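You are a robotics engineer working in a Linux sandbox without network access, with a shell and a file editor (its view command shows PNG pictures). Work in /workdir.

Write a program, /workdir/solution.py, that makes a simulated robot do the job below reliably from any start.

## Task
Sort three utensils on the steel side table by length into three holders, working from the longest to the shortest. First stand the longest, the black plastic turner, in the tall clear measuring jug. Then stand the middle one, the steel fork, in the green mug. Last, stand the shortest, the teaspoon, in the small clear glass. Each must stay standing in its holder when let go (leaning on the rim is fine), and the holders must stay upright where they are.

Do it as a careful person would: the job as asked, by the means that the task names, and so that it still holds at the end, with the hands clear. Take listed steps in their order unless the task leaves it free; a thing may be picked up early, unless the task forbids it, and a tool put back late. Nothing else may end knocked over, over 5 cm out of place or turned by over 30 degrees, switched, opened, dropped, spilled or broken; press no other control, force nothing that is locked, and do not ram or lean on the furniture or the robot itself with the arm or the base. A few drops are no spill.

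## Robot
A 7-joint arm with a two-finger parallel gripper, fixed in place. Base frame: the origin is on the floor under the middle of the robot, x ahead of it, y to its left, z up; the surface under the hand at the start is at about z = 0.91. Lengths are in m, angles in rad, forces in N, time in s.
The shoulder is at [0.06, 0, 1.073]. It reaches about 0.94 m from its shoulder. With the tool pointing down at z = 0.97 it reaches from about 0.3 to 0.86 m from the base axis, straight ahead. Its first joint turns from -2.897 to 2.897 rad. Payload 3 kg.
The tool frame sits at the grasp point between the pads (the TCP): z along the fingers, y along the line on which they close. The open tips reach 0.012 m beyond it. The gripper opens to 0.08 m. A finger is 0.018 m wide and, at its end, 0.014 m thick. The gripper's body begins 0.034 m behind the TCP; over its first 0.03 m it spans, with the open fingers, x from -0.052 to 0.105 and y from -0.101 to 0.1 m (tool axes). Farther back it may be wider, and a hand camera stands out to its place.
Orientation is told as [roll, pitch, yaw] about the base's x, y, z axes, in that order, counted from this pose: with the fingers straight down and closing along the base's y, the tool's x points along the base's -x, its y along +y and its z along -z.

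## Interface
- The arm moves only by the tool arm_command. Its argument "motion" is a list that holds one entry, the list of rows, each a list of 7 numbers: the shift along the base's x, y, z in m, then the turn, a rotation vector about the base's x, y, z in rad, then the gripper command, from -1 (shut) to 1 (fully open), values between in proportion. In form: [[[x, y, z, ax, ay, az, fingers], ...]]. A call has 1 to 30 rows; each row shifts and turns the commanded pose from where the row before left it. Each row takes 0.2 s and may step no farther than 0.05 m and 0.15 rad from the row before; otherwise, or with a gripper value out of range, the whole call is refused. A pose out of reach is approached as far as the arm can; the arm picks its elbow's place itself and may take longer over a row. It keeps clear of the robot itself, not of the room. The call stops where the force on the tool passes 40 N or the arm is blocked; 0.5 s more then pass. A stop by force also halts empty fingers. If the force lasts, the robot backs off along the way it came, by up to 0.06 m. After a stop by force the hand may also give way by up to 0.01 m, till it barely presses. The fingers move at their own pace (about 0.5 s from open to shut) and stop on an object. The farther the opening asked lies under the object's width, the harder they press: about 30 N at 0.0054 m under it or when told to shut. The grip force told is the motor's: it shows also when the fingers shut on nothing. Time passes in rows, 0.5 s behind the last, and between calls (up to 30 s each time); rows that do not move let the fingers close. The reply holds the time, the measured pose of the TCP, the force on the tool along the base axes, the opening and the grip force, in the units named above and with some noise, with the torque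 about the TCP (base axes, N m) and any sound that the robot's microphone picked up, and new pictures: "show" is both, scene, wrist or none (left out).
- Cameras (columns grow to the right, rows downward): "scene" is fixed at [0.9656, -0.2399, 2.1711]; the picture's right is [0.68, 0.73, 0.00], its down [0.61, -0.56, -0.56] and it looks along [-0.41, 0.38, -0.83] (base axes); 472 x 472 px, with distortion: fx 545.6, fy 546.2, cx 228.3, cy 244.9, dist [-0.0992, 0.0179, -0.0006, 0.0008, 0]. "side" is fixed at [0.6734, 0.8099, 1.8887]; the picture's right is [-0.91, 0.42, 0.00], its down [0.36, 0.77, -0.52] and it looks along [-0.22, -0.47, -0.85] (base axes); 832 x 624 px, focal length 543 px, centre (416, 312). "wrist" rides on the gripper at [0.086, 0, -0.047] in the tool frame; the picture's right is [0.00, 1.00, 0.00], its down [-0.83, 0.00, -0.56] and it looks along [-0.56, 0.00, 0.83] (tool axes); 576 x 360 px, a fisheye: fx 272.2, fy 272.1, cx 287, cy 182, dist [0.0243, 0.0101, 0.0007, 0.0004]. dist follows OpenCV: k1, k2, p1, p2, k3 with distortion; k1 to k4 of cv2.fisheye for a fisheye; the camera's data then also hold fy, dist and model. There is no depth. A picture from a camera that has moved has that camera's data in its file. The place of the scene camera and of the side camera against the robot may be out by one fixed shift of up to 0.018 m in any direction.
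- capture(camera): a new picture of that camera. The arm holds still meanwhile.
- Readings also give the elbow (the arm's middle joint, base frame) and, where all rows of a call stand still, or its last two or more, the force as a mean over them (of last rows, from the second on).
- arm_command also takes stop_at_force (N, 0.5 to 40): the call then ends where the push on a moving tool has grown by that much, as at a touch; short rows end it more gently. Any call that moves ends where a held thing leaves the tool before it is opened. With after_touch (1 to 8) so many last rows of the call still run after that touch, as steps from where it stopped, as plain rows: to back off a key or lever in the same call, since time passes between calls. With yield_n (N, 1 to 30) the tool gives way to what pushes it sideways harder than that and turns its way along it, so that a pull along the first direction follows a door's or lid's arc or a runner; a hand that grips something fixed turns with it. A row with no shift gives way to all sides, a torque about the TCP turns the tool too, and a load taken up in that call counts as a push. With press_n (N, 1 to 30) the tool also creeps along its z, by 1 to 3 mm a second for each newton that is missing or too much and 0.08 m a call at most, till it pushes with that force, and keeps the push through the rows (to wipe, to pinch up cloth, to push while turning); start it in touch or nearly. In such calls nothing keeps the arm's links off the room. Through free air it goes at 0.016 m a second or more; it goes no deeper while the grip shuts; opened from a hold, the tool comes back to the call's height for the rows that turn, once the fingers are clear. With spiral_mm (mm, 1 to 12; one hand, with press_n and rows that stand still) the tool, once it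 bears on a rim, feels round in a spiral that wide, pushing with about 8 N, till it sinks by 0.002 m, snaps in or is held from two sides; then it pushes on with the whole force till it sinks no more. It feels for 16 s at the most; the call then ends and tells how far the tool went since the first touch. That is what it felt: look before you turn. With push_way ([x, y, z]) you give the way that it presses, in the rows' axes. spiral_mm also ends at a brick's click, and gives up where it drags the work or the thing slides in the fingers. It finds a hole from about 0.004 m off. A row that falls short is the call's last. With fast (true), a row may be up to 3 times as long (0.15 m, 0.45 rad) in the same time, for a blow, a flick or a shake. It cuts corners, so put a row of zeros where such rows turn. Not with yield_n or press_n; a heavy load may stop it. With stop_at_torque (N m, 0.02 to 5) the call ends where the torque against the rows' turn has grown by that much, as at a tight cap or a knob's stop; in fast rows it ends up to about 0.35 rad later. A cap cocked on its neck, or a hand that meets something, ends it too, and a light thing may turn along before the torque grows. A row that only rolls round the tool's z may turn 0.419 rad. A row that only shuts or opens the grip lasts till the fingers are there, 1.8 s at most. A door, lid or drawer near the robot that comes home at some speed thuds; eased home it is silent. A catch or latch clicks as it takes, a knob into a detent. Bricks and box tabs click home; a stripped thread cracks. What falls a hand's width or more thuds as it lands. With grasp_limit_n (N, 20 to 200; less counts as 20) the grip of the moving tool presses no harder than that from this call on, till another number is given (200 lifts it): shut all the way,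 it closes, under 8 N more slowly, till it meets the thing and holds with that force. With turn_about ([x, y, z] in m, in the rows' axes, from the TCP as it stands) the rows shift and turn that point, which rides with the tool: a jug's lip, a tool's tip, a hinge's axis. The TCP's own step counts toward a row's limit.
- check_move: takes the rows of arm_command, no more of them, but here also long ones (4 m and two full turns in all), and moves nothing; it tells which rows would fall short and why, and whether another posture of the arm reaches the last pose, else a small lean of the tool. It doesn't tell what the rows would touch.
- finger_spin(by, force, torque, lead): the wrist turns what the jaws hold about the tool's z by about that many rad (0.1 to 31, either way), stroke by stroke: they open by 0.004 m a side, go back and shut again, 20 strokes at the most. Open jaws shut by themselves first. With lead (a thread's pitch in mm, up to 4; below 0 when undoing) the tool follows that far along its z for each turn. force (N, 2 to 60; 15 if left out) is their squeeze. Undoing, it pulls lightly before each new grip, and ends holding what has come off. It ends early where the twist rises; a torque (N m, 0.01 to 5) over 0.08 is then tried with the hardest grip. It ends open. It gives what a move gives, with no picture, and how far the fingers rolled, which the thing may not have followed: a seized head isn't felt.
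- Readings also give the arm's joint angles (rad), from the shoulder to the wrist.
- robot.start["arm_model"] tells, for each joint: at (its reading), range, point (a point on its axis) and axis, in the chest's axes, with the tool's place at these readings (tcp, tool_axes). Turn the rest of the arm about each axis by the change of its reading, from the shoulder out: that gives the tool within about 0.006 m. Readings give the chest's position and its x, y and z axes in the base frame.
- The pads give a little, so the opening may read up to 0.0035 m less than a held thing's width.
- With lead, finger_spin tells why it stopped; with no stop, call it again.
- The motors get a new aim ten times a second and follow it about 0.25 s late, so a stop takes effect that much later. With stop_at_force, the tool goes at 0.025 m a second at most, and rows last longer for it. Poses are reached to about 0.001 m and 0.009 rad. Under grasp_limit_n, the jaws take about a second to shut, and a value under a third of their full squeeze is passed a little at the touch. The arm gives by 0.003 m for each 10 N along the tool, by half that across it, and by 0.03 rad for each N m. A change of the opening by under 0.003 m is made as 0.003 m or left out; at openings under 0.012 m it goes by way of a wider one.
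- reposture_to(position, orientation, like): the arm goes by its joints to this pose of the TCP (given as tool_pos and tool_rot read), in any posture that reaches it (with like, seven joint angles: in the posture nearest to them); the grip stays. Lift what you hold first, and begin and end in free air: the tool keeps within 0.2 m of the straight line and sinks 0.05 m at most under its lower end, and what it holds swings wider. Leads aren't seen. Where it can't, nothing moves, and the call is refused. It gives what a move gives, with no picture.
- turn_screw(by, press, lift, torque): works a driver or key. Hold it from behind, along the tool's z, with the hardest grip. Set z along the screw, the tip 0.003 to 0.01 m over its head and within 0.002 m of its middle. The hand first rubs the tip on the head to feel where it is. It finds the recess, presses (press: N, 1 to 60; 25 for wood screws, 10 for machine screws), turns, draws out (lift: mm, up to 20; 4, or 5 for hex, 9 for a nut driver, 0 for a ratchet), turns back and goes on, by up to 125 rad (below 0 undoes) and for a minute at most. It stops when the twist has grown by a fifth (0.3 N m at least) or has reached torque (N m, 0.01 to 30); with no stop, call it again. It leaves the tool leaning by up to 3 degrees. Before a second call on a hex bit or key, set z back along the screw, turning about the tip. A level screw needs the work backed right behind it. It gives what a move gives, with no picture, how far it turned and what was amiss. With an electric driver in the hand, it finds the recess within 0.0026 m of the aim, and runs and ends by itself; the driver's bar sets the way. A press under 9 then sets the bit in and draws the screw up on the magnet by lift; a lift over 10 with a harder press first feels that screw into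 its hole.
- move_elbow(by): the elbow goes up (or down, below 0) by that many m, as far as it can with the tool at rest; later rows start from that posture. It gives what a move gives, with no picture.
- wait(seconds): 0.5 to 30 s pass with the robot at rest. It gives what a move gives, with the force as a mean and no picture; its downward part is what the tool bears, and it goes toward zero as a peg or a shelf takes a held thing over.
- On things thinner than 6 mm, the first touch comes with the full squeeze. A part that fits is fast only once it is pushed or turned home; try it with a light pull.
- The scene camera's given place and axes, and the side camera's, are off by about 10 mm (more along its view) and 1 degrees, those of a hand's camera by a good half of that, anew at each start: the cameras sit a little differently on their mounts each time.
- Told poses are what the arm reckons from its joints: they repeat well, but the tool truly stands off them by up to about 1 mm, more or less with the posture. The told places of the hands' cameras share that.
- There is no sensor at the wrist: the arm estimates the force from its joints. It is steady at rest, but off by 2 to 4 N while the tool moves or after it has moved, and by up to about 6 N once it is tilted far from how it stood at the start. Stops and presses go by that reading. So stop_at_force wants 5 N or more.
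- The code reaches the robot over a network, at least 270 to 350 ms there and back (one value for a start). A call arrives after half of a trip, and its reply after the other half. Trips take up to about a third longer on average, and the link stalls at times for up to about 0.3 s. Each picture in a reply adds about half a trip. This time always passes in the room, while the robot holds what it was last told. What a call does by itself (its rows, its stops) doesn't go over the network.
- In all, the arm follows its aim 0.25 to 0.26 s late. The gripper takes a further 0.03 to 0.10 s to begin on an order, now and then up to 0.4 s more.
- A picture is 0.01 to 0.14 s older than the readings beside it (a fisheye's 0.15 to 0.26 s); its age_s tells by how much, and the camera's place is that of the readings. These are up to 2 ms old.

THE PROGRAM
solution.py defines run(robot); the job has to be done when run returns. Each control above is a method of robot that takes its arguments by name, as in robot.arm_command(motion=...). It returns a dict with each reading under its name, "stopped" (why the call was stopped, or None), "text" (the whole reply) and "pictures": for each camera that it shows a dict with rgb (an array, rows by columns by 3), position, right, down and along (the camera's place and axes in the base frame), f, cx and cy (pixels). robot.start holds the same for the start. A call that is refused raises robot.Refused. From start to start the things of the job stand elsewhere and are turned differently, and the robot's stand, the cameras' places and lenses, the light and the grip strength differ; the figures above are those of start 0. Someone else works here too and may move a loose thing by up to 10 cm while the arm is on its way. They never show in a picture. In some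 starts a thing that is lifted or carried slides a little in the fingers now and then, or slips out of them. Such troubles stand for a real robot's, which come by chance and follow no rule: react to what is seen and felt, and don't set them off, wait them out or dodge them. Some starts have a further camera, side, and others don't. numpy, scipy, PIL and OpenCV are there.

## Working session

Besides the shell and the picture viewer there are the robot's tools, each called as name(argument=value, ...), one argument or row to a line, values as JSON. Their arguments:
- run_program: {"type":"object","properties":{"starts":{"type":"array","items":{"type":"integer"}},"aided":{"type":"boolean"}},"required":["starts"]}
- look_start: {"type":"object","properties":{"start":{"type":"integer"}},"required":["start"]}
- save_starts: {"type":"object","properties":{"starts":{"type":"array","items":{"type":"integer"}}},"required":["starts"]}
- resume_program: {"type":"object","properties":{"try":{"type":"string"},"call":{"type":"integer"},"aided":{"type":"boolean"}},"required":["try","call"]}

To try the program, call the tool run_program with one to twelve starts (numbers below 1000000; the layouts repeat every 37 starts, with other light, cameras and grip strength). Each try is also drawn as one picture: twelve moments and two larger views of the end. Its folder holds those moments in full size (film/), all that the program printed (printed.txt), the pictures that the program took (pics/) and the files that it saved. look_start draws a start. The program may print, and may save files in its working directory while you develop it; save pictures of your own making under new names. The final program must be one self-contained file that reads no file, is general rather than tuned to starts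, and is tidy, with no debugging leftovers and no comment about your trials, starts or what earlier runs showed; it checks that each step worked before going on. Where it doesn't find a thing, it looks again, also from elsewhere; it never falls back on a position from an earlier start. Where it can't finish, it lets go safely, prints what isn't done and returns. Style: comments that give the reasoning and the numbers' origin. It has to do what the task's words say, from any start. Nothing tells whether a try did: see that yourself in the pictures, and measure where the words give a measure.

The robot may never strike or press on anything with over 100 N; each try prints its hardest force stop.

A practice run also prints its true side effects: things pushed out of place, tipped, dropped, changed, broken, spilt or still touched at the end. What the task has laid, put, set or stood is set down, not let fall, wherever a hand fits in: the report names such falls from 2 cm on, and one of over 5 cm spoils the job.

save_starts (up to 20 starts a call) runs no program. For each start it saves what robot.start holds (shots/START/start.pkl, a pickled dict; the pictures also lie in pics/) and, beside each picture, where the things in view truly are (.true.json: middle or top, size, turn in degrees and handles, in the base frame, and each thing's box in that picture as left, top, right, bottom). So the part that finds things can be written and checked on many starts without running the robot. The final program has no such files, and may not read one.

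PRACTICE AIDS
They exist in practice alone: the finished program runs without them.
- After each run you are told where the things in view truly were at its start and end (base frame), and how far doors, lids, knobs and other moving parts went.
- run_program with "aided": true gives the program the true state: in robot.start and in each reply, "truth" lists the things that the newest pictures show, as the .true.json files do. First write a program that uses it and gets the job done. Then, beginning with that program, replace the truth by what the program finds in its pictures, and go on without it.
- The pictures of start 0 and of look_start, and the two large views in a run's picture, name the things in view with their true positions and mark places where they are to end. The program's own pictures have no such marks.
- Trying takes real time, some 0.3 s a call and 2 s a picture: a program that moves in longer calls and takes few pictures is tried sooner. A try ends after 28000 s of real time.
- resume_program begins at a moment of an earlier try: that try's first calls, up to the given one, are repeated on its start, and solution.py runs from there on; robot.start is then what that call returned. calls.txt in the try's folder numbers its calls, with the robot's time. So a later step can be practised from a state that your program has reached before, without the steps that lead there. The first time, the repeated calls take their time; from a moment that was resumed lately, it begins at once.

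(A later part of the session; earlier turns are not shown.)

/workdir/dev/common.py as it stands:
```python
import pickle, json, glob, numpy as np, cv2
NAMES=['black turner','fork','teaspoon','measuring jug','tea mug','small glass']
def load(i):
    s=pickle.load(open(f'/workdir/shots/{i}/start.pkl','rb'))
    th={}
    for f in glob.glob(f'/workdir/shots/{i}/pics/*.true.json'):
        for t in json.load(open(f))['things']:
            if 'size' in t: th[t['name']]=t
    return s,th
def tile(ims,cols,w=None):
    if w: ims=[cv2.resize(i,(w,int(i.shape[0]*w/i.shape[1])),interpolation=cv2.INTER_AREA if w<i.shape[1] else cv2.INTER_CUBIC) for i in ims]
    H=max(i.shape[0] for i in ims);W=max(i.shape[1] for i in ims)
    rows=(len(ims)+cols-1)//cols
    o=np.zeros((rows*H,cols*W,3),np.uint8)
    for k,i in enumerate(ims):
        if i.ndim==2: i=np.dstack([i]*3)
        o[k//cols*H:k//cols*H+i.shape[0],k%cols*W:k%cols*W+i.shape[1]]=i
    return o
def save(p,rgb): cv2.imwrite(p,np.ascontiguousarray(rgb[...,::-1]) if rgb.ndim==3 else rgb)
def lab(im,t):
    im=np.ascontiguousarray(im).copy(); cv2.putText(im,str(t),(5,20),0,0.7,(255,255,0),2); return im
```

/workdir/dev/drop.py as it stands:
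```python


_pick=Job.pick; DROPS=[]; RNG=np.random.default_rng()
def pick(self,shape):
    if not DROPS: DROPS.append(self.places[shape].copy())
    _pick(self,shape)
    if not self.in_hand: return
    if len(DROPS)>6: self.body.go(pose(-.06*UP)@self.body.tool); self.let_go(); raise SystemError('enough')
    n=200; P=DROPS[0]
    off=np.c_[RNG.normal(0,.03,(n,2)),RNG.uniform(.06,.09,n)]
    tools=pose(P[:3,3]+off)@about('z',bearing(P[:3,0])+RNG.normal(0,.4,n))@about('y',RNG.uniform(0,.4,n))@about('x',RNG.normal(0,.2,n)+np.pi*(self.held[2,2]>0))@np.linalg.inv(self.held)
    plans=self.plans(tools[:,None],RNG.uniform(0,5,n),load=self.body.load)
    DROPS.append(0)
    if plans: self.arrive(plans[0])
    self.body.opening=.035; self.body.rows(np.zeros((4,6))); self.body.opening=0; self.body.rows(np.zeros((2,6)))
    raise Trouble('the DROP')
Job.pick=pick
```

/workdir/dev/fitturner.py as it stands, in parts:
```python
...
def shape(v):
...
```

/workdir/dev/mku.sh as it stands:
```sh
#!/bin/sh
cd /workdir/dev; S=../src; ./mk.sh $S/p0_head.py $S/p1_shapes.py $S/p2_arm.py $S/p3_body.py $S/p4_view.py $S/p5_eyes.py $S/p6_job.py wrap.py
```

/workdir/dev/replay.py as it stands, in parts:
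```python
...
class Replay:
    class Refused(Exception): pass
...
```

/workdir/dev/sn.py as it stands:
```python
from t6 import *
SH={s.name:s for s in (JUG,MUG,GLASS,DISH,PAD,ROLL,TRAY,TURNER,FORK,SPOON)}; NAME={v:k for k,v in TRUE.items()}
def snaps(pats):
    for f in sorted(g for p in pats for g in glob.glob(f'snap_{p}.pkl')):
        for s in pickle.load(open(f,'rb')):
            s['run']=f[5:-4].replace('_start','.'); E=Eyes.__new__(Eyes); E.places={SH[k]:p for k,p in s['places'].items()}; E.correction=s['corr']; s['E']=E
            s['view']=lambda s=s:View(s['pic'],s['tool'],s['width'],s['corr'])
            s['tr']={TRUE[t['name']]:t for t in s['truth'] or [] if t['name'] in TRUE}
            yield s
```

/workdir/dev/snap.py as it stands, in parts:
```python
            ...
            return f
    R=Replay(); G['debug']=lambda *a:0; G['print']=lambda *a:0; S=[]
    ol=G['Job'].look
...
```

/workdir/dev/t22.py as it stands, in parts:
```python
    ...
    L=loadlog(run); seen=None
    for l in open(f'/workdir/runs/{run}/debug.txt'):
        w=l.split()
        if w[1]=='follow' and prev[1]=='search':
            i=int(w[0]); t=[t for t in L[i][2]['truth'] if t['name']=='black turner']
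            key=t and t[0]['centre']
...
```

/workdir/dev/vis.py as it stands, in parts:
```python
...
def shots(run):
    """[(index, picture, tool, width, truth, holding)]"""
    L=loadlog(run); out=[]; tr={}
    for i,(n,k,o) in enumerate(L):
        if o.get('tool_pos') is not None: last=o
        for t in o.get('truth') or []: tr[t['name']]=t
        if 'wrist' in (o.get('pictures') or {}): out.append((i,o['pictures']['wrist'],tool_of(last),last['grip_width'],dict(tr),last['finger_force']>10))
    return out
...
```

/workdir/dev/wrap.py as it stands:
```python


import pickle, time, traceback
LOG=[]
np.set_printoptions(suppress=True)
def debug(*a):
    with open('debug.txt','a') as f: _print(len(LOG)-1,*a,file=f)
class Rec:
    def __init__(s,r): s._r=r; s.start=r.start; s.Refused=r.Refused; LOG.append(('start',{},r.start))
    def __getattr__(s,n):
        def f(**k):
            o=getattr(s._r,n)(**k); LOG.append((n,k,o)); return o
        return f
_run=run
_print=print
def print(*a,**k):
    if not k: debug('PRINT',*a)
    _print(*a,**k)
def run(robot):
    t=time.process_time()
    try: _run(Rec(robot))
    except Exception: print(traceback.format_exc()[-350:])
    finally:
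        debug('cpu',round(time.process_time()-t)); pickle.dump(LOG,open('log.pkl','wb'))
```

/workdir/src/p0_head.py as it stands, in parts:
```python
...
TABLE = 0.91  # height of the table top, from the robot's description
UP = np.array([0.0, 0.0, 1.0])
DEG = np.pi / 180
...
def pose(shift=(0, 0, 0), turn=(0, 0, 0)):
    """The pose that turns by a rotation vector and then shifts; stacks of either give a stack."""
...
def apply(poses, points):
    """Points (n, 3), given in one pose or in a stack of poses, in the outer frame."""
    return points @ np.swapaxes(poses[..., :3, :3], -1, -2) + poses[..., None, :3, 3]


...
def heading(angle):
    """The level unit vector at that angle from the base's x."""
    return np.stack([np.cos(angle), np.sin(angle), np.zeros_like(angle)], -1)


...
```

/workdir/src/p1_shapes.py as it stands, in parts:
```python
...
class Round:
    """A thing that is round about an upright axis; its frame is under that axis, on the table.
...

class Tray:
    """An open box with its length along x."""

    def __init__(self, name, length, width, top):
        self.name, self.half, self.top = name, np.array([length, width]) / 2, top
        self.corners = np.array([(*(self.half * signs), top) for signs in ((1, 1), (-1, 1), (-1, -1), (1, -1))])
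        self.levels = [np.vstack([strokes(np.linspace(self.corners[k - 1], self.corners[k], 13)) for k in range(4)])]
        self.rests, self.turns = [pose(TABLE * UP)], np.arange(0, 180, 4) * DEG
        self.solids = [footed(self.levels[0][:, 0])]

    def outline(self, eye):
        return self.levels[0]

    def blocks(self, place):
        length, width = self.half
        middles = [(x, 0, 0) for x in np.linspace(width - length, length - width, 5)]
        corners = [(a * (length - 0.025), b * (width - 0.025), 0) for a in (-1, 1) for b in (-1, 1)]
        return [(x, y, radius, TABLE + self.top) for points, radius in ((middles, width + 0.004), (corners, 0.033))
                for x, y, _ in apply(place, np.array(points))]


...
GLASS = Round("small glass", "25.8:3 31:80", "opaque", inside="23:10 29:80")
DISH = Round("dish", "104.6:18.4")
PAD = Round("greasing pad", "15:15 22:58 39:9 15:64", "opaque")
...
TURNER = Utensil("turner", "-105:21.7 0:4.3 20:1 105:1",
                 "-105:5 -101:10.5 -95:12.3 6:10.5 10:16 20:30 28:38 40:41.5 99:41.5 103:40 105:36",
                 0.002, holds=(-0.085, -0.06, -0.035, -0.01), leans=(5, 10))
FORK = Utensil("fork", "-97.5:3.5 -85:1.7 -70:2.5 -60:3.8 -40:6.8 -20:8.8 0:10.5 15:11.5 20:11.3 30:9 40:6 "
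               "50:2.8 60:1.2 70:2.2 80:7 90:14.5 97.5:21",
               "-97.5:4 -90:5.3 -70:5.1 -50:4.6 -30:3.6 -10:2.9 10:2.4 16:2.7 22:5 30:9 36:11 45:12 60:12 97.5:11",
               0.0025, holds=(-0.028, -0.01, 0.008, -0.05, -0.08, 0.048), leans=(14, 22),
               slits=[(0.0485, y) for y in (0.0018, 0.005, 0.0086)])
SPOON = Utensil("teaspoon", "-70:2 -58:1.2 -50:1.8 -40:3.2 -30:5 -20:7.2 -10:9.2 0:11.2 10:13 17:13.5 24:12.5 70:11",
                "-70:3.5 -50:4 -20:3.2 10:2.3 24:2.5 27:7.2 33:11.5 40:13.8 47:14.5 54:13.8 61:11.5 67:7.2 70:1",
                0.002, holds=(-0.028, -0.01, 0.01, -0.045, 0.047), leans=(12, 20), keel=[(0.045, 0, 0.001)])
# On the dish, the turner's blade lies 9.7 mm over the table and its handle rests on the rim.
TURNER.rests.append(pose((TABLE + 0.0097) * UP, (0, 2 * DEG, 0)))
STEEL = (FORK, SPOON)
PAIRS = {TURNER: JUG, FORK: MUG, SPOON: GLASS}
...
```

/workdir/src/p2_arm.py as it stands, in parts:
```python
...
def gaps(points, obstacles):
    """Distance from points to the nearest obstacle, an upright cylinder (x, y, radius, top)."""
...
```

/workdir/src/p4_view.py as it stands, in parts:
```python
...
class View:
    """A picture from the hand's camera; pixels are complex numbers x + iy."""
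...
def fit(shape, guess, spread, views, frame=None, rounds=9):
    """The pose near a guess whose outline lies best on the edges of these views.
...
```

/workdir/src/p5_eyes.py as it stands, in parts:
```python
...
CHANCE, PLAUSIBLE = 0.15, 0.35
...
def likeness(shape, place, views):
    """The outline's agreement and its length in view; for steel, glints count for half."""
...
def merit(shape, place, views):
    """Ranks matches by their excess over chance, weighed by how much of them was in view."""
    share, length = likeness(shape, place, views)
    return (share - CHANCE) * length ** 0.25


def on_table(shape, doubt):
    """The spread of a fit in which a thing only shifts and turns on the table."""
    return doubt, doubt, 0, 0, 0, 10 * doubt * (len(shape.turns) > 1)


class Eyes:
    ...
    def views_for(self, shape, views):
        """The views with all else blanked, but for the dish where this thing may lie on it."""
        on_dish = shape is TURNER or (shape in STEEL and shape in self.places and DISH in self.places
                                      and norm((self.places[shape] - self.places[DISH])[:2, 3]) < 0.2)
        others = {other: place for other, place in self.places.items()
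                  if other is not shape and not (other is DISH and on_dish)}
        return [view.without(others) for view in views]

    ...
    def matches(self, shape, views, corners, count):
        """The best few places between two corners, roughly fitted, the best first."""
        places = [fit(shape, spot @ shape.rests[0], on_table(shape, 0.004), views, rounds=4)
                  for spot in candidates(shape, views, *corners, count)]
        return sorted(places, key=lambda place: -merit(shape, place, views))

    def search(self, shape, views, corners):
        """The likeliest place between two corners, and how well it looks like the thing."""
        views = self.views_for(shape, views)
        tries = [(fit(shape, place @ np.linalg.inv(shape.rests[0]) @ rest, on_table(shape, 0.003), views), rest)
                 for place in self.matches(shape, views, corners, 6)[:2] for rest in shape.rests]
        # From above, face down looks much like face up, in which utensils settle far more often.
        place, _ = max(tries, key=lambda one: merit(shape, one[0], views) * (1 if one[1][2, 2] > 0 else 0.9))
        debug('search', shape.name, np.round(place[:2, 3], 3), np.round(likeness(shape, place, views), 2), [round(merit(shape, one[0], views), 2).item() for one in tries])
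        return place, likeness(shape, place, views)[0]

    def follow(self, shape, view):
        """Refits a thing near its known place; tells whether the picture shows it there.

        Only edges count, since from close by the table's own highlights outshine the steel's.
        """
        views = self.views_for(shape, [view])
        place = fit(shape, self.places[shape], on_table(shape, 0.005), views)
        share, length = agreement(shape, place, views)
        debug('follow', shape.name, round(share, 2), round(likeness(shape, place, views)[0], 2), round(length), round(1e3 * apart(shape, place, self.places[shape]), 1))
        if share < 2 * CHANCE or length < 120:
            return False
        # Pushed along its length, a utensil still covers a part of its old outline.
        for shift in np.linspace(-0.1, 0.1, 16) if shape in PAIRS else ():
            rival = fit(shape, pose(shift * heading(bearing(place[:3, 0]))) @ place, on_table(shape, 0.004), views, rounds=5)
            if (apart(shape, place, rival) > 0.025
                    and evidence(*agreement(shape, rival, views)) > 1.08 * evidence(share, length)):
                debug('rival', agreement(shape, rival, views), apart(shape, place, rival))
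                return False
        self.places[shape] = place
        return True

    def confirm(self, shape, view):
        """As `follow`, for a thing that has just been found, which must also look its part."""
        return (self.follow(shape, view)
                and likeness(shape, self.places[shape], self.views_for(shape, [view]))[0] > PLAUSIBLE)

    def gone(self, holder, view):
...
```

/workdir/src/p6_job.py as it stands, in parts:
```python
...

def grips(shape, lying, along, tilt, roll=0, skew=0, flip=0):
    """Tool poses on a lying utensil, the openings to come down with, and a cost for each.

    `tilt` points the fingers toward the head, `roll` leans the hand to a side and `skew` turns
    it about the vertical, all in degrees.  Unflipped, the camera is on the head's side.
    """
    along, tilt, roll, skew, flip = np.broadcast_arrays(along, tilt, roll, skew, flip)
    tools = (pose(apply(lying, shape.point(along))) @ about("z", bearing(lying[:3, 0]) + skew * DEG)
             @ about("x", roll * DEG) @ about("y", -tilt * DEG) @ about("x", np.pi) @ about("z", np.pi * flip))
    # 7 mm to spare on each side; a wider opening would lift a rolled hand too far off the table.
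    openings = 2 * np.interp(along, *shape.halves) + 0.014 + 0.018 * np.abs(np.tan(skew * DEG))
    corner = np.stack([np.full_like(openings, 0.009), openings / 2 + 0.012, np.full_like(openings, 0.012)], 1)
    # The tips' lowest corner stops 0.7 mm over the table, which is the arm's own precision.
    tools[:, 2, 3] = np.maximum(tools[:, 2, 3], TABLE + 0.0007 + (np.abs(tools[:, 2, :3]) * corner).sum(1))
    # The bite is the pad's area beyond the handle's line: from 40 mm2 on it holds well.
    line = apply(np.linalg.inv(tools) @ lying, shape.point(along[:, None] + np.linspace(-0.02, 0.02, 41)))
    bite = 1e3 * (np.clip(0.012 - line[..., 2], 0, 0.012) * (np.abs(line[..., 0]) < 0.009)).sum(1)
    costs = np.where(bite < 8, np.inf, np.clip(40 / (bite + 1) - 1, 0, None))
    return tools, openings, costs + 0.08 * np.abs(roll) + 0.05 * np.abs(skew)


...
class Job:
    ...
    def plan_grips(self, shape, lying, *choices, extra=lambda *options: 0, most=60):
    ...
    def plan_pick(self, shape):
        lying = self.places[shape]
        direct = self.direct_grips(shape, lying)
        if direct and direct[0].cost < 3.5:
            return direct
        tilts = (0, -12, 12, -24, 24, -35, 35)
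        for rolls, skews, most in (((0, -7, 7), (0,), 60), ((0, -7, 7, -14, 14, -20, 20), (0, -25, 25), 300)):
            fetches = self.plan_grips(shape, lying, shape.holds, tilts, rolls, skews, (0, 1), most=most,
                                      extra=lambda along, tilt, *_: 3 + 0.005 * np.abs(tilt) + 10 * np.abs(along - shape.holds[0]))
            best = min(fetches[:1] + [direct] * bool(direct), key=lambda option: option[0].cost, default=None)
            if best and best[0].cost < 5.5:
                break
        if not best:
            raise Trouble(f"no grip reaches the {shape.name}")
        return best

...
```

View /workdir/dev/a.png

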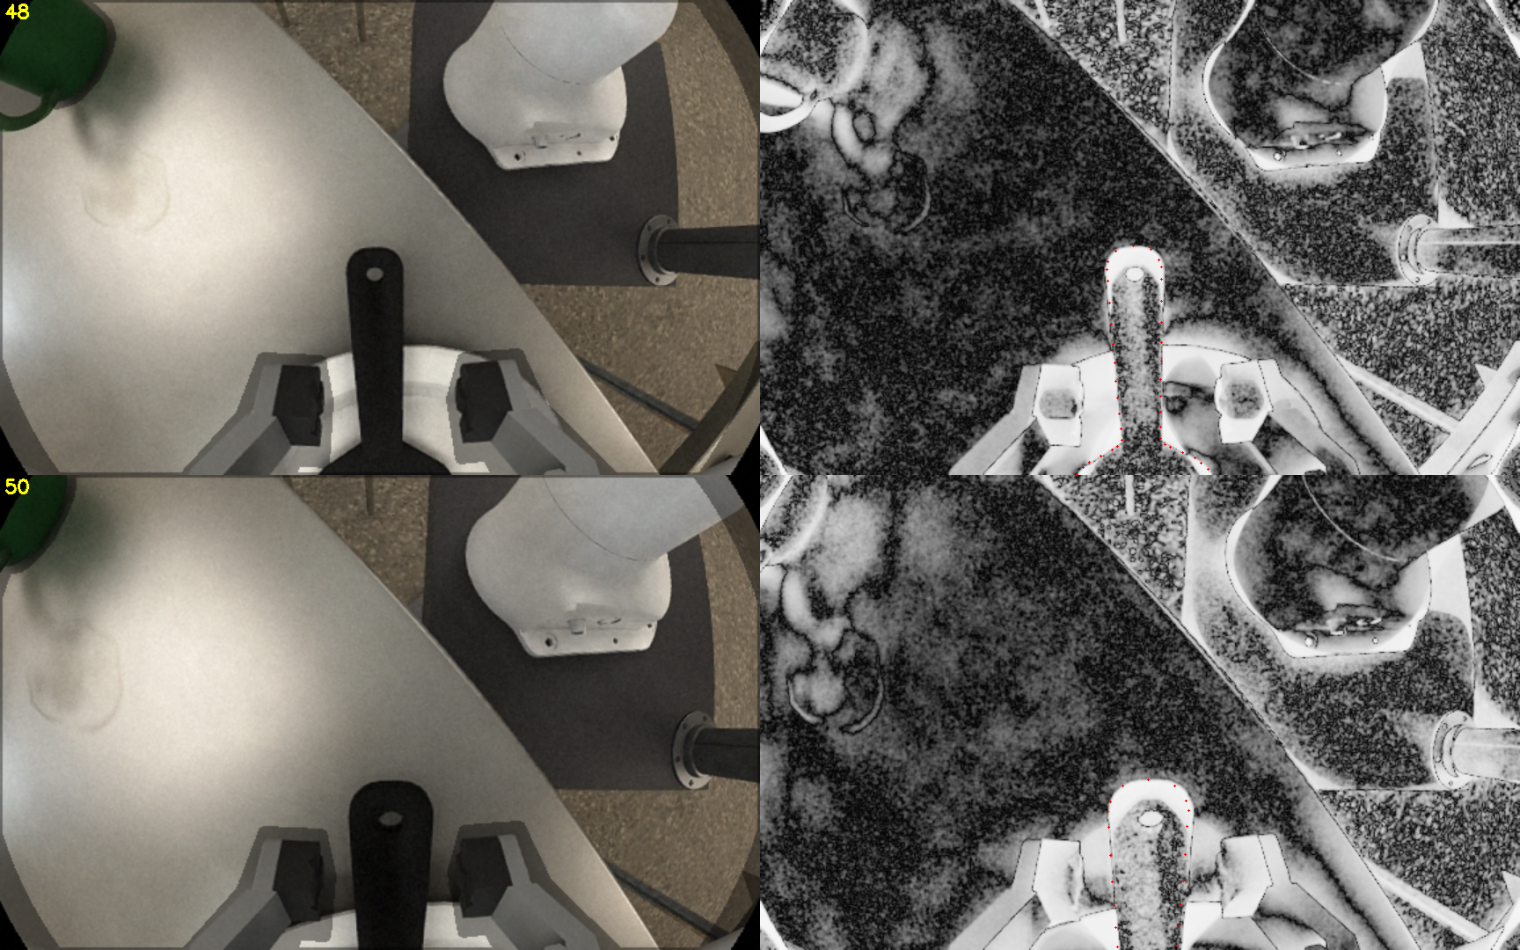

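```bash
cd /workdir/src; python - <<'E'
def edit(p,*pairs):
    s=open(p).read()
    for a,b in pairs:
        assert s.count(a)==1,(s.count(a),a)
        s=s.replace(a,b)
    open(p,'w').write(s)
edit('p1_shapes.py',('''class Tray:
''','''class Dish(Round):
    """A plate whose floor, 5 mm up, slopes to the rim over the outer third; fingers can reach into it."""

    def blocks(self, place):
        rim = apply(place, 0.83 * self.radii[0] * heading(np.arange(0, 360, 15) * DEG))
        return ([(*place[:2, 3], self.radii[0], TABLE + 0.005)]
                + [(x, y, 0.21 * self.radii[0], TABLE + self.top + 0.001) for x, y, _ in rim])


class Tray:
'''),('DISH = Round(','DISH = Dish('),
('''# On the dish, the turner's blade lies 9.7 mm over the table and its handle rests on the rim.
TURNER.rests.append(pose((TABLE + 0.0097) * UP, (0, 2 * DEG, 0)))
''',''))
s=open('p5_eyes.py').read()
a=s.index('    def search(self'); b=s.index('    def follow(self')
s=s[:a]+'''    def overlaps(self, shape, place):
        """Whether a utensil at that place lies over another thing, as seen from above."""
        others = [block for other in self.places if other is not shape for block in other.blocks(self.places[other])]
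        return shape in PAIRS and gaps(apply(place, shape.edges) * [1, 1, 0], others).min() < 0

    def search(self, shape, views, corners):
        """The likeliest place between two corners, and how well it looks like the thing."""
        views, tries = self.views_for(shape, views), []
        for match, rest in itertools.product(self.matches(shape, views, corners, 6)[:2], shape.rests):
            # From above, face down looks much like face up, in which utensils settle far more often.
            weight = 1 if rest[2, 2] > 0 else 0.9
            place = fit(shape, match @ np.linalg.inv(shape.rests[0]) @ rest, on_table(shape, 0.003), views)
            tries.append((weight * merit(shape, place, views), place))
            if self.overlaps(shape, place):
                # It may be raised and tipped.  So free a pose always fits a little better, which is allowed for.
                place = pose(0.009 * UP) @ place
                place = fit(shape, place, (0.004, 0.004, 0.005, 0.1, 0.06, 0.03), views, place, rounds=12)
                tries.append((0.93 * weight * merit(shape, place, views), place))
        _, place = max(tries, key=lambda one: one[0])
        debug('search', shape.name, np.round(place[:3, 3], 3), np.round(likeness(shape, place, views), 2), [round(one[0], 2).item() for one in tries])
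        return place, likeness(shape, place, views)[0]

'''+s[b:]
open('p5_eyes.py','w').write(s)
edit('p5_eyes.py',('''        return (self.follow(shape, view)
                and likeness(shape, self.places[shape], self.views_for(shape, [view]))[0] > PLAUSIBLE)
''','''        least = 0.5 if shape is TURNER else PLAUSIBLE  # black is plain on any ground
        return self.follow(shape, view) and likeness(shape, self.places[shape], self.views_for(shape, [view]))[0] > least
'''))
edit('p6_job.py',('def grips(shape, lying, along, tilt, roll=0, skew=0, flip=0):','def grips(shape, lying, along, tilt, roll=0, skew=0, flip=0, rise=0):'),
('''    it about the vertical, all in degrees.  Unflipped, the camera is on the head's side.
''','''    it about the vertical, all in degrees.  Unflipped, the camera is on the head's side.  With
    `rise` the fingers stop that much higher, clear of a thing on which the utensil lies.
'''),
('''(np.abs(tools[:, 2, :3]) * corner).sum(1))
''','''(np.abs(tools[:, 2, :3]) * corner).sum(1)) + rise
'''),
('''        for rolls, skews, most in (((0, -7, 7), (0,), 60), ((0, -7, 7, -14, 14, -20, 20), (0, -25, 25), 300)):
            fetches = self.plan_grips(shape, lying, shape.holds, tilts, rolls, skews, (0, 1), most=most,
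                                      extra=lambda along, tilt, *_: 3 + 0.005 * np.abs(tilt) + 10 * np.abs(along - shape.holds[0]))
            best = min(fetches[:1] + [direct] * bool(direct), key=lambda option: option[0].cost, default=None)
            if best and best[0].cost < 5.5:
                break
''','''        best = direct
        # Any grip will do to fetch it; the search widens till there is an easy one.
        for rolls, skews, rises, most in (((0, -7, 7), (0,), (0,), 60),
                                          ((0, -7, 7, -14, 14, -20, 20), (0, -25, 25), (0,), 300),
                                          ((0, -10, 10), (0,), (0.003, 0.006, 0.009), 120)):
            fetches = self.plan_grips(shape, lying, shape.holds, tilts, rolls, skews, (0, 1), rises, most=most,
                                      extra=lambda along, tilt, *_: 3 + 0.005 * np.abs(tilt) + 10 * np.abs(along - shape.holds[0]))
            best = min(fetches[:1] + [best] * bool(best), key=lambda option: option[0].cost, default=None)
            if best and best[0].cost < 5.5:
                break
'''))
E
cd ../dev; export OMP_NUM_THREADS=1; sed -i "s/    R=Replay(); G/    R=Replay(); G/" snap.py; (timeout 400 python snap.py 014_start0 014_start15 & timeout 400 python snap.py 014_start11 014_start22; wait)
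cat > t23.py <<'E'
from sn import *
hist=[]; seen=None
for s in snaps(sys.argv[1:]):
    hist=[h for h in hist if h['run']==s['run']]+[s]
    if s['by'][1]!='find' or len(hist)<3 or [h['by'][1] for h in hist[-3:]]!=['find']*3 or TURNER not in s['tr'] or s['shape']!='turner': continue
    t=s['tr'][TURNER]
    if t['centre']==seen or t['centre'][2]<.9: continue
    seen=t['centre']; V=[h['view']() for h in hist[-3:]]; E=s['E']; c=np.array(t['centre'][:2]); t0=time.time()
    def debug(*a): print('   ',*a[3:])
    import vis; vis.debug=debug
    p,a=E.search(TURNER,V,(c-.13,c+.13)); e=apply(p,TURNER.edges)
    print(s['run'],s['i'],'true',t['tilt'],t['foot_top_z'],'fit %.0f'%(np.arccos(p[2,2])/DEG),np.round([e[:,2].min(),e[:,2].max()],3),np.round(1e3*(apply(p,np.array([[0,0,.0114]]))[0]-t['centre'])),'%.1fs'%(time.time()-t0))
E
python t23.py '014*'
```

```text
014_start0 parts at 55
014_start0 13
014_start11 parts at 58
014_start11 13
014_start15 parts at 52
014_start15 13
014_start22 parts at 55
014_start22 14
```

```bash
cd /workdir/dev; export OMP_NUM_THREADS=1; cat > t23.py <<'E'
from sn import *
import vis
for run in sys.argv[1:]:
    s=list(snaps([run]))[-1]; E=s['E']; S=shots(run); seen=None; prev=['','']
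    for l in open(f'/workdir/runs/{run}/debug.txt'):
        w=l.split()+['','']
        if w[1]=='follow' and prev[1]=='search' and w[2]=='turner' and int(w[0])>50:
            k=[x[0] for x in S].index(int(w[0])); t=S[k][4]['black turner']
            if t['centre']!=seen and t['centre'][2]>.9:
                seen=t['centre']; V=[View(x[1],x[2],x[3],E.correction) for x in S[k-2:k+1]]; c=np.array(t['centre'][:2]); t0=time.time()
                vis.debug=lambda *a:print('   ',*a[3:],end=' ')
                p,a=E.search(TURNER,V,(c-.13,c+.13)); e=apply(p,TURNER.edges)
                print(run[9:],w[0],'true',t['tilt'],t['foot_top_z'],'fit %.0f'%(np.arccos(p[2,2])/DEG),np.round([e[:,2].min(),e[:,2].max()],3),np.round(1e3*(apply(p,np.array([[0,0,.0114]]))[0]-t['centre'])),'%.1fs'%(time.time()-t0))
        prev=w
E
python t23.py 014_start0 014_start15 > o1.txt & python t23.py 014_start11 014_start22 > o2.txt; wait; cat o1.txt o2.txt | sed 's/  */ /g'
```

```text
 [8.50000e-01 1.39808e+03] [3.31, 3.99, 2.97, 3.33, 1.56, 3.7, 1.5, 3.33] 0 67 true 6 [0.915, 0.961] fit 6 [0.915 0.959] [ 0. 1. -1.] 1.2s
 [8.50000e-01 1.26739e+03] [3.09, 3.86, 2.57, 2.46, 1.41, 2.02, 0.97, 1.61] 0 87 true 2 [0.915, 0.948] fit 2 [0.917 0.946] [0. 1. 1.] 1.0s
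 [8.80000e-01 1.40918e+03] [3.86, 4.16, 3.26, 3.6, 2.06, 4.15, 1.89, 3.6] 0 111 true 2 [0.915, 0.947] fit 3 [0.914 0.947] [-0. 2. -1.] 0.9s
 [8.70000e-01 1.38097e+03] [2.06, 4.1, 1.75, 2.92, 2.28, 4.09, 1.65, 2.62] 0 133 true 5 [0.913, 0.958] fit 5 [0.926 0.936] [ 0. 1. -0.] 1.0s
 [8.40000e-01 1.41682e+03] [1.7, 3.91, 1.21, 2.68, 1.03, 1.02, 0.71, 1.12] 15 61 true 7 [0.912, 0.961] fit 9 [0.924 0.94 ] [-0. 0. -0.] 1.0s
 [8.40000e-01 1.31798e+03] [1.99, 3.85, 1.79, 2.45, 1.08, 1.05, 0.98, 1.0] 15 90 true 9 [0.915, 0.957] fit 8 [0.919 0.95 ] [-1. -0. 1.] 1.0s
 [8.50000e-01 1.32596e+03] [2.73, 3.93, 2.3, 2.69, 1.56, 1.75, 1.13, 1.51] 15 113 true 6 [0.915, 0.952] fit 4 [0.918 0.946] [-0. -0. 1.] 1.0s
 [8.30000e-01 1.44001e+03] [2.39, 3.9, 2.4, 2.69, 1.08, 2.23, 1.11, 2.57] 15 136 true 5 [0.915, 0.959] fit 6 [0.914 0.957] [-0. 0. -1.] 0.9s
 [8.40000e-01 1.31126e+03] [3.04, 3.84, 2.28, 2.48, 0.71, 0.76, 0.72, 0.69] 15 158 true 3 [0.915, 0.95] fit 3 [0.917 0.949] [-1. -1. 1.] 1.0s
 [8.40000e-01 1.29489e+03] [2.95, 3.86, 2.45, 2.48, 0.91, 0.92, 0.81, 0.82] 15 178 true 3 [0.915, 0.952] fit 3 [0.917 0.951] [-0. -1. 1.] 1.0s
 [8.50000e-01 1.30132e+03] [2.56, 3.88, 2.36, 2.36, 1.16, 1.06, 0.96, 0.99] 11 72 true 4 [0.915, 0.957] fit 5 [0.916 0.954] [-1. -1. -1.] 1.2s
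 [8.40000e-01 1.29967e+03] [2.58, 3.83, 2.45, 2.45, 0.95, 0.92, 0.91, 0.99] 11 102 true 5 [0.915, 0.959] fit 6 [0.915 0.958] [-1. -0. -0.] 1.0s
 [8.60000e-01 1.31378e+03] [2.76, 3.98, 2.42, 2.48, 1.54, 2.39, 1.33, 1.63] 11 131 true 3 [0.915, 0.951] fit 4 [0.915 0.95 ] [-1. -0. -0.] 0.9s
 [8.30000e-01 1.29763e+03] [3.09, 3.81, 2.32, 2.41, 1.55, 1.99, 1.2, 1.43] 11 160 true 4 [0.915, 0.954] fit 5 [0.915 0.953] [-1. -0. 0.] 1.0s
 [8.80000e-01 1.33948e+03] [3.59, 4.09, 2.58, 2.85, 2.14, 2.18, 1.39, 1.6] 11 187 true 3 [0.915, 0.951] fit 4 [0.914 0.95 ] [-0. 1. -1.] 1.0s
 [8.60000e-01 1.34759e+03] [2.17, 4.01, 1.67, 2.97, 1.08, 1.64, 1.05, 1.2] 11 212 true 9 [0.914, 0.954] fit 9 [0.916 0.946] [-1. -0. -0.] 0.9s
 [8.10000e-01 1.25991e+03] [2.53, 3.63, 2.36, 2.28, 1.02, 1.51, 0.8, 0.99] 22 66 true 5 [0.915, 0.958] fit 6 [0.915 0.957] [ 0. 0. -1.] 1.3s
 [8.50000e-01 1.28814e+03] [3.72, 3.92, 2.84, 2.64, 1.66, 1.91, 1.26, 1.36] 22 86 true 3 [0.915, 0.952] fit 4 [0.915 0.95 ] [-1. 0. -1.] 1.0s
```

```bash
cd /workdir/dev; python - <<'E'
s=open('drop.py').read()
s=s.replace("if not DROPS: DROPS.append(self.places[shape].copy())","if not DROPS: DROPS.append(self.places[shape].copy()); DROPS[0][:2,3]=self.places[DISH][:2,3]+(.03,-.02)")
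s=s.replace("raise SystemError('enough')","raise self.body.robot.Refused('enough')")
s=s.replace("len(DROPS)>6","len(DROPS)>4").replace("RNG.normal(0,.4,n))@","RNG.normal(0,.9,n))@").replace("RNG.uniform(.06,.09,n)","RNG.uniform(.05,.07,n)")
s+='''
_init=Job.__init__; N=[0]
def init(self,robot):
    _init(self,robot); self.first=[TURNER,FORK,SPOON][int(__import__('os').getcwd().split('start')[-1])%3]
def nxt(self):
    return self.first
_back=Job.back_off
def back(self):
    N[0]+=1
    if N[0]>11: raise self.body.robot.Refused('stuck')
    _back(self)
Job.__init__=init; Job.next_utensil=nxt; Job.back_off=back
def print(*a,**k):
    debug('PRINT',*a)
    if 'Trace' in a[0] or 'Error' in a[0] or 'refused' in a[0]: _print(*a)
'''
open('drop.py','w').write(s)
E
S=../src; ./mk.sh $S/p0_head.py $S/p1_shapes.py $S/p2_arm.py $S/p3_body.py $S/p4_view.py $S/p5_eyes.py $S/p6_job.py wrap.py drop.py
```

```text
(no output)
```

run_program(
  starts=[15,21,22,19,23,17],
  aided=true,
)

```text
start 15: the program ran to its end; ended at 312 s after 171 calls; force stops 0; side effects: none; picture: runs/015_start15/film.png
truly, at the start (base frame, m): black turner middle [0.435, 0.122, 0.932], turned -129.0 degrees; measuring jug middle [0.466, -0.405, 0.982], turned -142.0 degrees; fork middle [0.759, -0.149, 0.921], turned -93.0 degrees; tea mug middle [0.545, -0.086, 0.957], turned 126.0 degrees; teaspoon middle [0.645, 0.094, 0.917], turned 123.0 degrees; small glass middle [0.881, -0.108, 0.95], turned -167.0 degrees
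truly, at the end (base frame, m): black turner middle [0.512, 0.139, 0.937], turned -159.0 degrees; measuring jug middle [0.466, -0.405, 0.982], turned -142.0 degrees; fork middle [0.759, -0.149, 0.921], turned -93.0 degrees; tea mug middle [0.545, -0.086, 0.957], turned 126.0 degrees; teaspoon middle [0.645, 0.095, 0.917], turned 124.0 degrees; small glass middle [0.881, -0.108, 0.95], turned -167.0 degrees; white dish middle [0.459, 0.167, 0.921], turned 90.0 degrees; cured ham slice middle [0.488, 0.365, 0.953], its own corners [[0.529, 0.38, 0.953], [0.446, 0.382, 0.951], [0.443, 0.347, 0.957], [0.529, 0.346, 0.955]], 64% lying open; ham slice middle [0.571, 0.41, 0.958], its own corners [[0.585, 0.366, 0.952], [0.573, 0.458, 0.95], [0.567, 0.457, 0.953], [0.588, 0.357, 0.955]], 28% lying open; cured ham slice middle [0.406, 0.394, 0.958], its own corners [[0.425, 0.379, 0.951], [0.417, 0.416, 0.951], [0.399, 0.409, 0.973], [0.406, 0.383, 0.972]], 38% lying open; ham slice middle [0.489, 0.427, 0.961], its own corners [[0.503, 0.417, 0.976], [0.503, 0.45, 0.964], [0.459, 0.43, 0.966], [0.486, 0.407, 0.969]], 46% lying open; ham slice middle [0.519, 0.418, 0.95], its own corners [[0.55, 0.363, 0.95], [0.556, 0.462, 0.95], [0.494, 0.473, 0.95], [0.481, 0.372, 0.95]], 100% lying open; drain shelf middle [0.519, 0.417, 0.931], turned 88.0 degrees; cured ham slice middle [0.422, 0.417, 0.96], its own corners [[0.436, 0.386, 0.966], [0.43, 0.443, 0.968], [0.391, 0.431, 0.958], [0.403, 0.406, 0.975]], 54% lying open; cured ham slice middle [0.458, 0.427, 0.956], its own corners [[0.474, 0.392, 0.954], [0.472, 0.444, 0.966], [0.436, 0.451, 0.953], [0.451, 0.422, 0.968]], 37% lying open; ham slice middle [0.614, 0.413, 0.95], its own corners [[0.651, 0.37, 0.95], [0.65, 0.458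, 0.95], [0.588, 0.472, 0.95], [0.58, 0.365, 0.95]], 100% lying open
The robot refused a call: stuck

start 21: the program ran to its end; ended at 247 s after 141 calls; force stops 0; side effects: none; picture: runs/015_start21/film.png
truly, at the start (base frame, m): black turner middle [0.151, 0.394, 0.932], turned -85.0 degrees; measuring jug middle [0.464, 0.003, 0.982], turned 122.0 degrees; fork middle [0.609, 0.203, 0.921], turned 173.0 degrees; tea mug middle [0.419, 0.301, 0.957], turned -26.0 degrees; teaspoon middle [0.419, 0.499, 0.917], turned 63.0 degrees; small glass middle [0.573, 0.457, 0.95], turned 63.0 degrees
truly, at the end (base frame, m): black turner middle [0.142, 0.389, 0.938], turned 173.0 degrees; measuring jug middle [0.464, 0.003, 0.982], turned 122.0 degrees; fork middle [0.609, 0.203, 0.921], turned 173.0 degrees; tea mug middle [0.419, 0.301, 0.957], turned -26.0 degrees; teaspoon middle [0.419, 0.499, 0.917], turned 63.0 degrees; small glass middle [0.573, 0.457, 0.95], turned 63.0 degrees; white dish middle [0.136, 0.443, 0.921], turned 135.0 degrees; cured ham slice middle [0.016, 0.603, 0.953], its own corners [[0.035, 0.643, 0.953], [-0.025, 0.586, 0.951], [-0.002, 0.559, 0.957], [0.059, 0.618, 0.955]], 64% lying open; cured ham slice middle [-0.063, 0.566, 0.958], its own corners [[-0.037, 0.569, 0.951], [-0.07, 0.589, 0.951], [-0.078, 0.571, 0.973], [-0.054, 0.558, 0.972]], 38% lying open; cured ham slice middle [-0.067, 0.593, 0.96], its own corners [[-0.035, 0.581, 0.966], [-0.08, 0.617, 0.968], [-0.099, 0.581, 0.958], [-0.072, 0.572, 0.975]], 54% lying open; cured ham slice middle [-0.068, 0.596, 0.95], its own corners [[-0.009, 0.584, 0.95], [-0.088, 0.658, 0.95], [-0.124, 0.598, 0.95], [-0.06, 0.537, 0.95]], 100%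 lying open; cured ham slice middle [-0.049, 0.626, 0.956], its own corners [[-0.013, 0.612, 0.954], [-0.051, 0.648, 0.966], [-0.081, 0.628, 0.953], [-0.05, 0.618, 0.968]], 37% lying open; ham slice middle [-0.027, 0.648, 0.961], its own corners [[-0.01, 0.65, 0.976], [-0.033, 0.674, 0.964], [-0.05, 0.629, 0.966], [-0.014, 0.632, 0.969]], 46% lying open; cured ham slice middle [-0.1, 0.6, 0.957], its own corners [[-0.077, 0.612, 0.955], [-0.098, 0.618, 0.972], [-0.112, 0.574, 0.964], [-0.09, 0.583, 0.951]], 31% lying open; ham slice middle [0.001, 0.662, 0.95], its own corners [[0.061, 0.645, 0.95], [-0.004, 0.72, 0.95], [-0.056, 0.684, 0.95], [0.007, 0.604, 0.95]], 100% lying open; drain shelf middle [0.002, 0.661, 0.931], turned 133.0 degrees
The robot refused a call: enough

start 22: the program ran to its end; ended at 278 s after 145 calls; force stops 0; side effects: none; picture: runs/015_start22/film.png
truly, at the start (base frame, m): black turner middle [0.222, 0.394, 0.932], turned -85.0 degrees; measuring jug middle [0.595, 0.013, 0.982], turned 73.0 degrees; fork middle [0.494, 0.314, 0.921], turned 110.0 degrees; tea mug middle [0.709, 0.226, 0.957], turned 34.0 degrees; teaspoon middle [0.361, 0.67, 0.917], turned -62.0 degrees; small glass middle [0.551, 0.668, 0.95], turned -49.0 degrees
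truly, at the end (base frame, m): black turner middle [0.222, 0.394, 0.932], turned -85.0 degrees; measuring jug middle [0.595, 0.013, 0.982], turned 73.0 degrees; fork middle [0.219, 0.459, 0.934], turned 150.0 degrees; tea mug middle [0.709, 0.226, 0.957], turned 34.0 degrees; teaspoon middle [0.361, 0.67, 0.917], turned -62.0 degrees; small glass middle [0.551, 0.668, 0.95], turned -49.0 degrees
The robot refused a call: stuck

start 19: the program ran to its end; ended at 913 s after 468 calls; force stops 0; side effects: none; picture: runs/015_start19/film.png
truly, at the start (base frame, m): black turner middle [0.186, 0.358, 0.932], turned -85.0 degrees; measuring jug middle [0.689, -0.088, 0.982], turned 172.0 degrees; fork middle [0.674, 0.292, 0.921], turned 175.0 degrees; tea mug middle [0.468, 0.282, 0.957], turned -122.0 degrees; teaspoon middle [0.325, 0.623, 0.917], turned 87.0 degrees; small glass middle [0.558, 0.578, 0.95], turned 137.0 degrees
truly, at the end (base frame, m): black turner middle [0.187, 0.358, 0.932], turned -85.0 degrees; measuring jug middle [0.689, -0.088, 0.982], turned 172.0 degrees; fork middle [0.179, 0.46, 0.935], turned -161.0 degrees; tea mug middle [0.468, 0.282, 0.957], turned -122.0 degrees; teaspoon middle [0.325, 0.623, 0.917], turned 87.0 degrees; small glass middle [0.558, 0.578, 0.95], turned 137.0 degrees
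truly, parts that move: griddle switch turns from -12 (shut) to 12 (open) degrees: -12 at the start, -12 to -12 on the way, -12 at the end
The robot refused a call: stuck

start 23: the program ran to its end; ended at 821 s after 472 calls; force stops 0; side effects: none; picture: runs/015_start23/film.png
truly, at the start (base frame, m): black turner middle [0.186, 0.288, 0.932], turned -85.0 degrees; measuring jug middle [0.559, -0.022, 0.982], turned 149.0 degrees; fork middle [0.75, 0.266, 0.921], turned 64.0 degrees; tea mug middle [0.461, 0.197, 0.957], turned 64.0 degrees; teaspoon middle [0.448, 0.417, 0.917], turned -84.0 degrees; small glass middle [0.52, 0.511, 0.95], turned 147.0 degrees
truly, at the end (base frame, m): black turner middle [0.187, 0.288, 0.932], turned -84.0 degrees; measuring jug middle [0.559, -0.022, 0.982], turned 149.0 degrees; fork middle [0.75, 0.266, 0.921], turned 64.0 degrees; tea mug middle [0.461, 0.197, 0.957], turned 64.0 degrees; teaspoon middle [0.195, 0.334, 0.925], turned -30.0 degrees; small glass middle [0.52, 0.511, 0.95], turned 147.0 degrees; ham slice middle [0.114, 0.635, 0.956], its own corners [[0.149, 0.62, 0.956], [0.084, 0.667, 0.954], [0.067, 0.643, 0.958], [0.126, 0.595, 0.953]], 30% lying open; ham slice middle [0.079, 0.588, 0.958], its own corners [[0.12, 0.566, 0.952], [0.046, 0.623, 0.95], [0.043, 0.618, 0.953], [0.128, 0.562, 0.955]], 28% lying open; ham slice middle [0.107, 0.62, 0.95], its own corners [[0.164, 0.616, 0.95], [0.1, 0.677, 0.95], [0.047, 0.643, 0.95], [0.116, 0.562, 0.95]], 100% lying open; ham slice middle [0.012, 0.563, 0.959], its own corners [[0.025, 0.55, 0.981], [0.003, 0.567, 0.974], [-0.017, 0.551, 0.954], [0.032, 0.538, 0.957]], 35% lying open; ham slice middle [0.037, 0.556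, 0.95], its own corners [[0.097, 0.539, 0.95], [0.031, 0.614, 0.95], [-0.02, 0.578, 0.95], [0.042, 0.498, 0.95]], 100% lying open; ham slice middle [0.009, 0.542, 0.961], its own corners [[0.026, 0.544, 0.976], [0.002, 0.568, 0.964], [-0.014, 0.523, 0.966], [0.021, 0.526, 0.969]], 46% lying open; drain shelf middle [0.037, 0.555, 0.931], turned 133.0 degrees; ham pan middle [0.037, 0.555, 0.943], turned 133.0 degrees; cured ham slice middle [-0.013, 0.52, 0.956], its own corners [[0.023, 0.506, 0.954], [-0.015, 0.542, 0.966], [-0.046, 0.522, 0.953], [-0.015, 0.512, 0.968]], 37% lying open; cured ham slice middle [0.052, 0.497, 0.953], its own corners [[0.07, 0.537, 0.953], [0.01, 0.479, 0.951], [0.033, 0.453, 0.957], [0.095, 0.512, 0.955]], 64% lying open
The robot refused a call: stuck

start 17: the program ran to its end; ended at 839 s after 421 calls; force stops 0; side effects: none; picture: runs/015_start17/film.png
truly, at the start (base frame, m): black turner middle [0.186, 0.288, 0.932], turned -85.0 degrees; measuring jug middle [0.654, -0.155, 0.982], turned -109.0 degrees; fork middle [0.763, 0.159, 0.921], turned -132.0 degrees; tea mug middle [0.435, 0.07, 0.957], turned 100.0 degrees; teaspoon middle [0.662, 0.369, 0.917], turned -131.0 degrees; small glass middle [0.452, 0.487, 0.95], turned -162.0 degrees
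truly, at the end (base frame, m): black turner middle [0.186, 0.288, 0.932], turned -84.0 degrees; measuring jug middle [0.654, -0.155, 0.982], turned -109.0 degrees; fork middle [0.763, 0.159, 0.921], turned -132.0 degrees; tea mug middle [0.435, 0.07, 0.957], turned 100.0 degrees; teaspoon middle [0.188, 0.377, 0.932], turned -130.0 degrees; small glass middle [0.452, 0.487, 0.95], turned -162.0 degrees; white dish middle [0.172, 0.337, 0.921], turned 135.0 degrees; cured ham slice middle [-0.027, 0.46, 0.958], its own corners [[-0.002, 0.462, 0.951], [-0.035, 0.483, 0.951], [-0.042, 0.465, 0.973], [-0.018, 0.452, 0.972]], 38% lying open; cured ham slice middle [0.052, 0.497, 0.953], its own corners [[0.07, 0.537, 0.953], [0.01, 0.479, 0.951], [0.033, 0.453, 0.957], [0.095, 0.512, 0.955]], 64% lying open; cured ham slice middle [-0.032, 0.487, 0.96], its own corners [[0.0, 0.475, 0.966], [-0.044, 0.511, 0.968], [-0.064, 0.475, 0.958], [-0.037, 0.466, 0.975]], 54% lying open; cured ham slice middle [-0.033, 0.49, 0.95], its own corners [[0.027, 0.478, 0.95], [-0.053, 0.552, 0.95], [-0.089, 0.492, 0.95], [-0.024, 0.431, 0.95]], 100% lying open; cured ham slice middle [-0.013, 0.52, 0.956], its own corners [[0.023, 0.506, 0.954], [-0.015, 0.542, 0.966], [-0.046, 0.522, 0.953], [-0.015, 0.512, 0.968]], 37% lying open; cured ham slice middle [-0.064, 0.494, 0.957], its own corners [[-0.042, 0.506, 0.955], [-0.063, 0.512, 0.972], [-0.076, 0.468, 0.964], [-0.054, 0.477, 0.951]], 31% lying open; ham slice middle [0.009, 0.542, 0.961], its own corners [[0.026, 0.544, 0.976], [0.002, 0.568, 0.964], [-0.014, 0.523, 0.966], [0.021, 0.526, 0.969]], 46% lying open; ham slice middle [0.037, 0.556, 0.95], its own corners [[0.097, 0.539, 0.95], [0.031, 0.614, 0.95], [-0.02, 0.578, 0.95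], [0.042, 0.498, 0.95]], 100% lying open; drain shelf middle [0.037, 0.555, 0.931], turned 133.0 degrees
The robot refused a call: stuck
```

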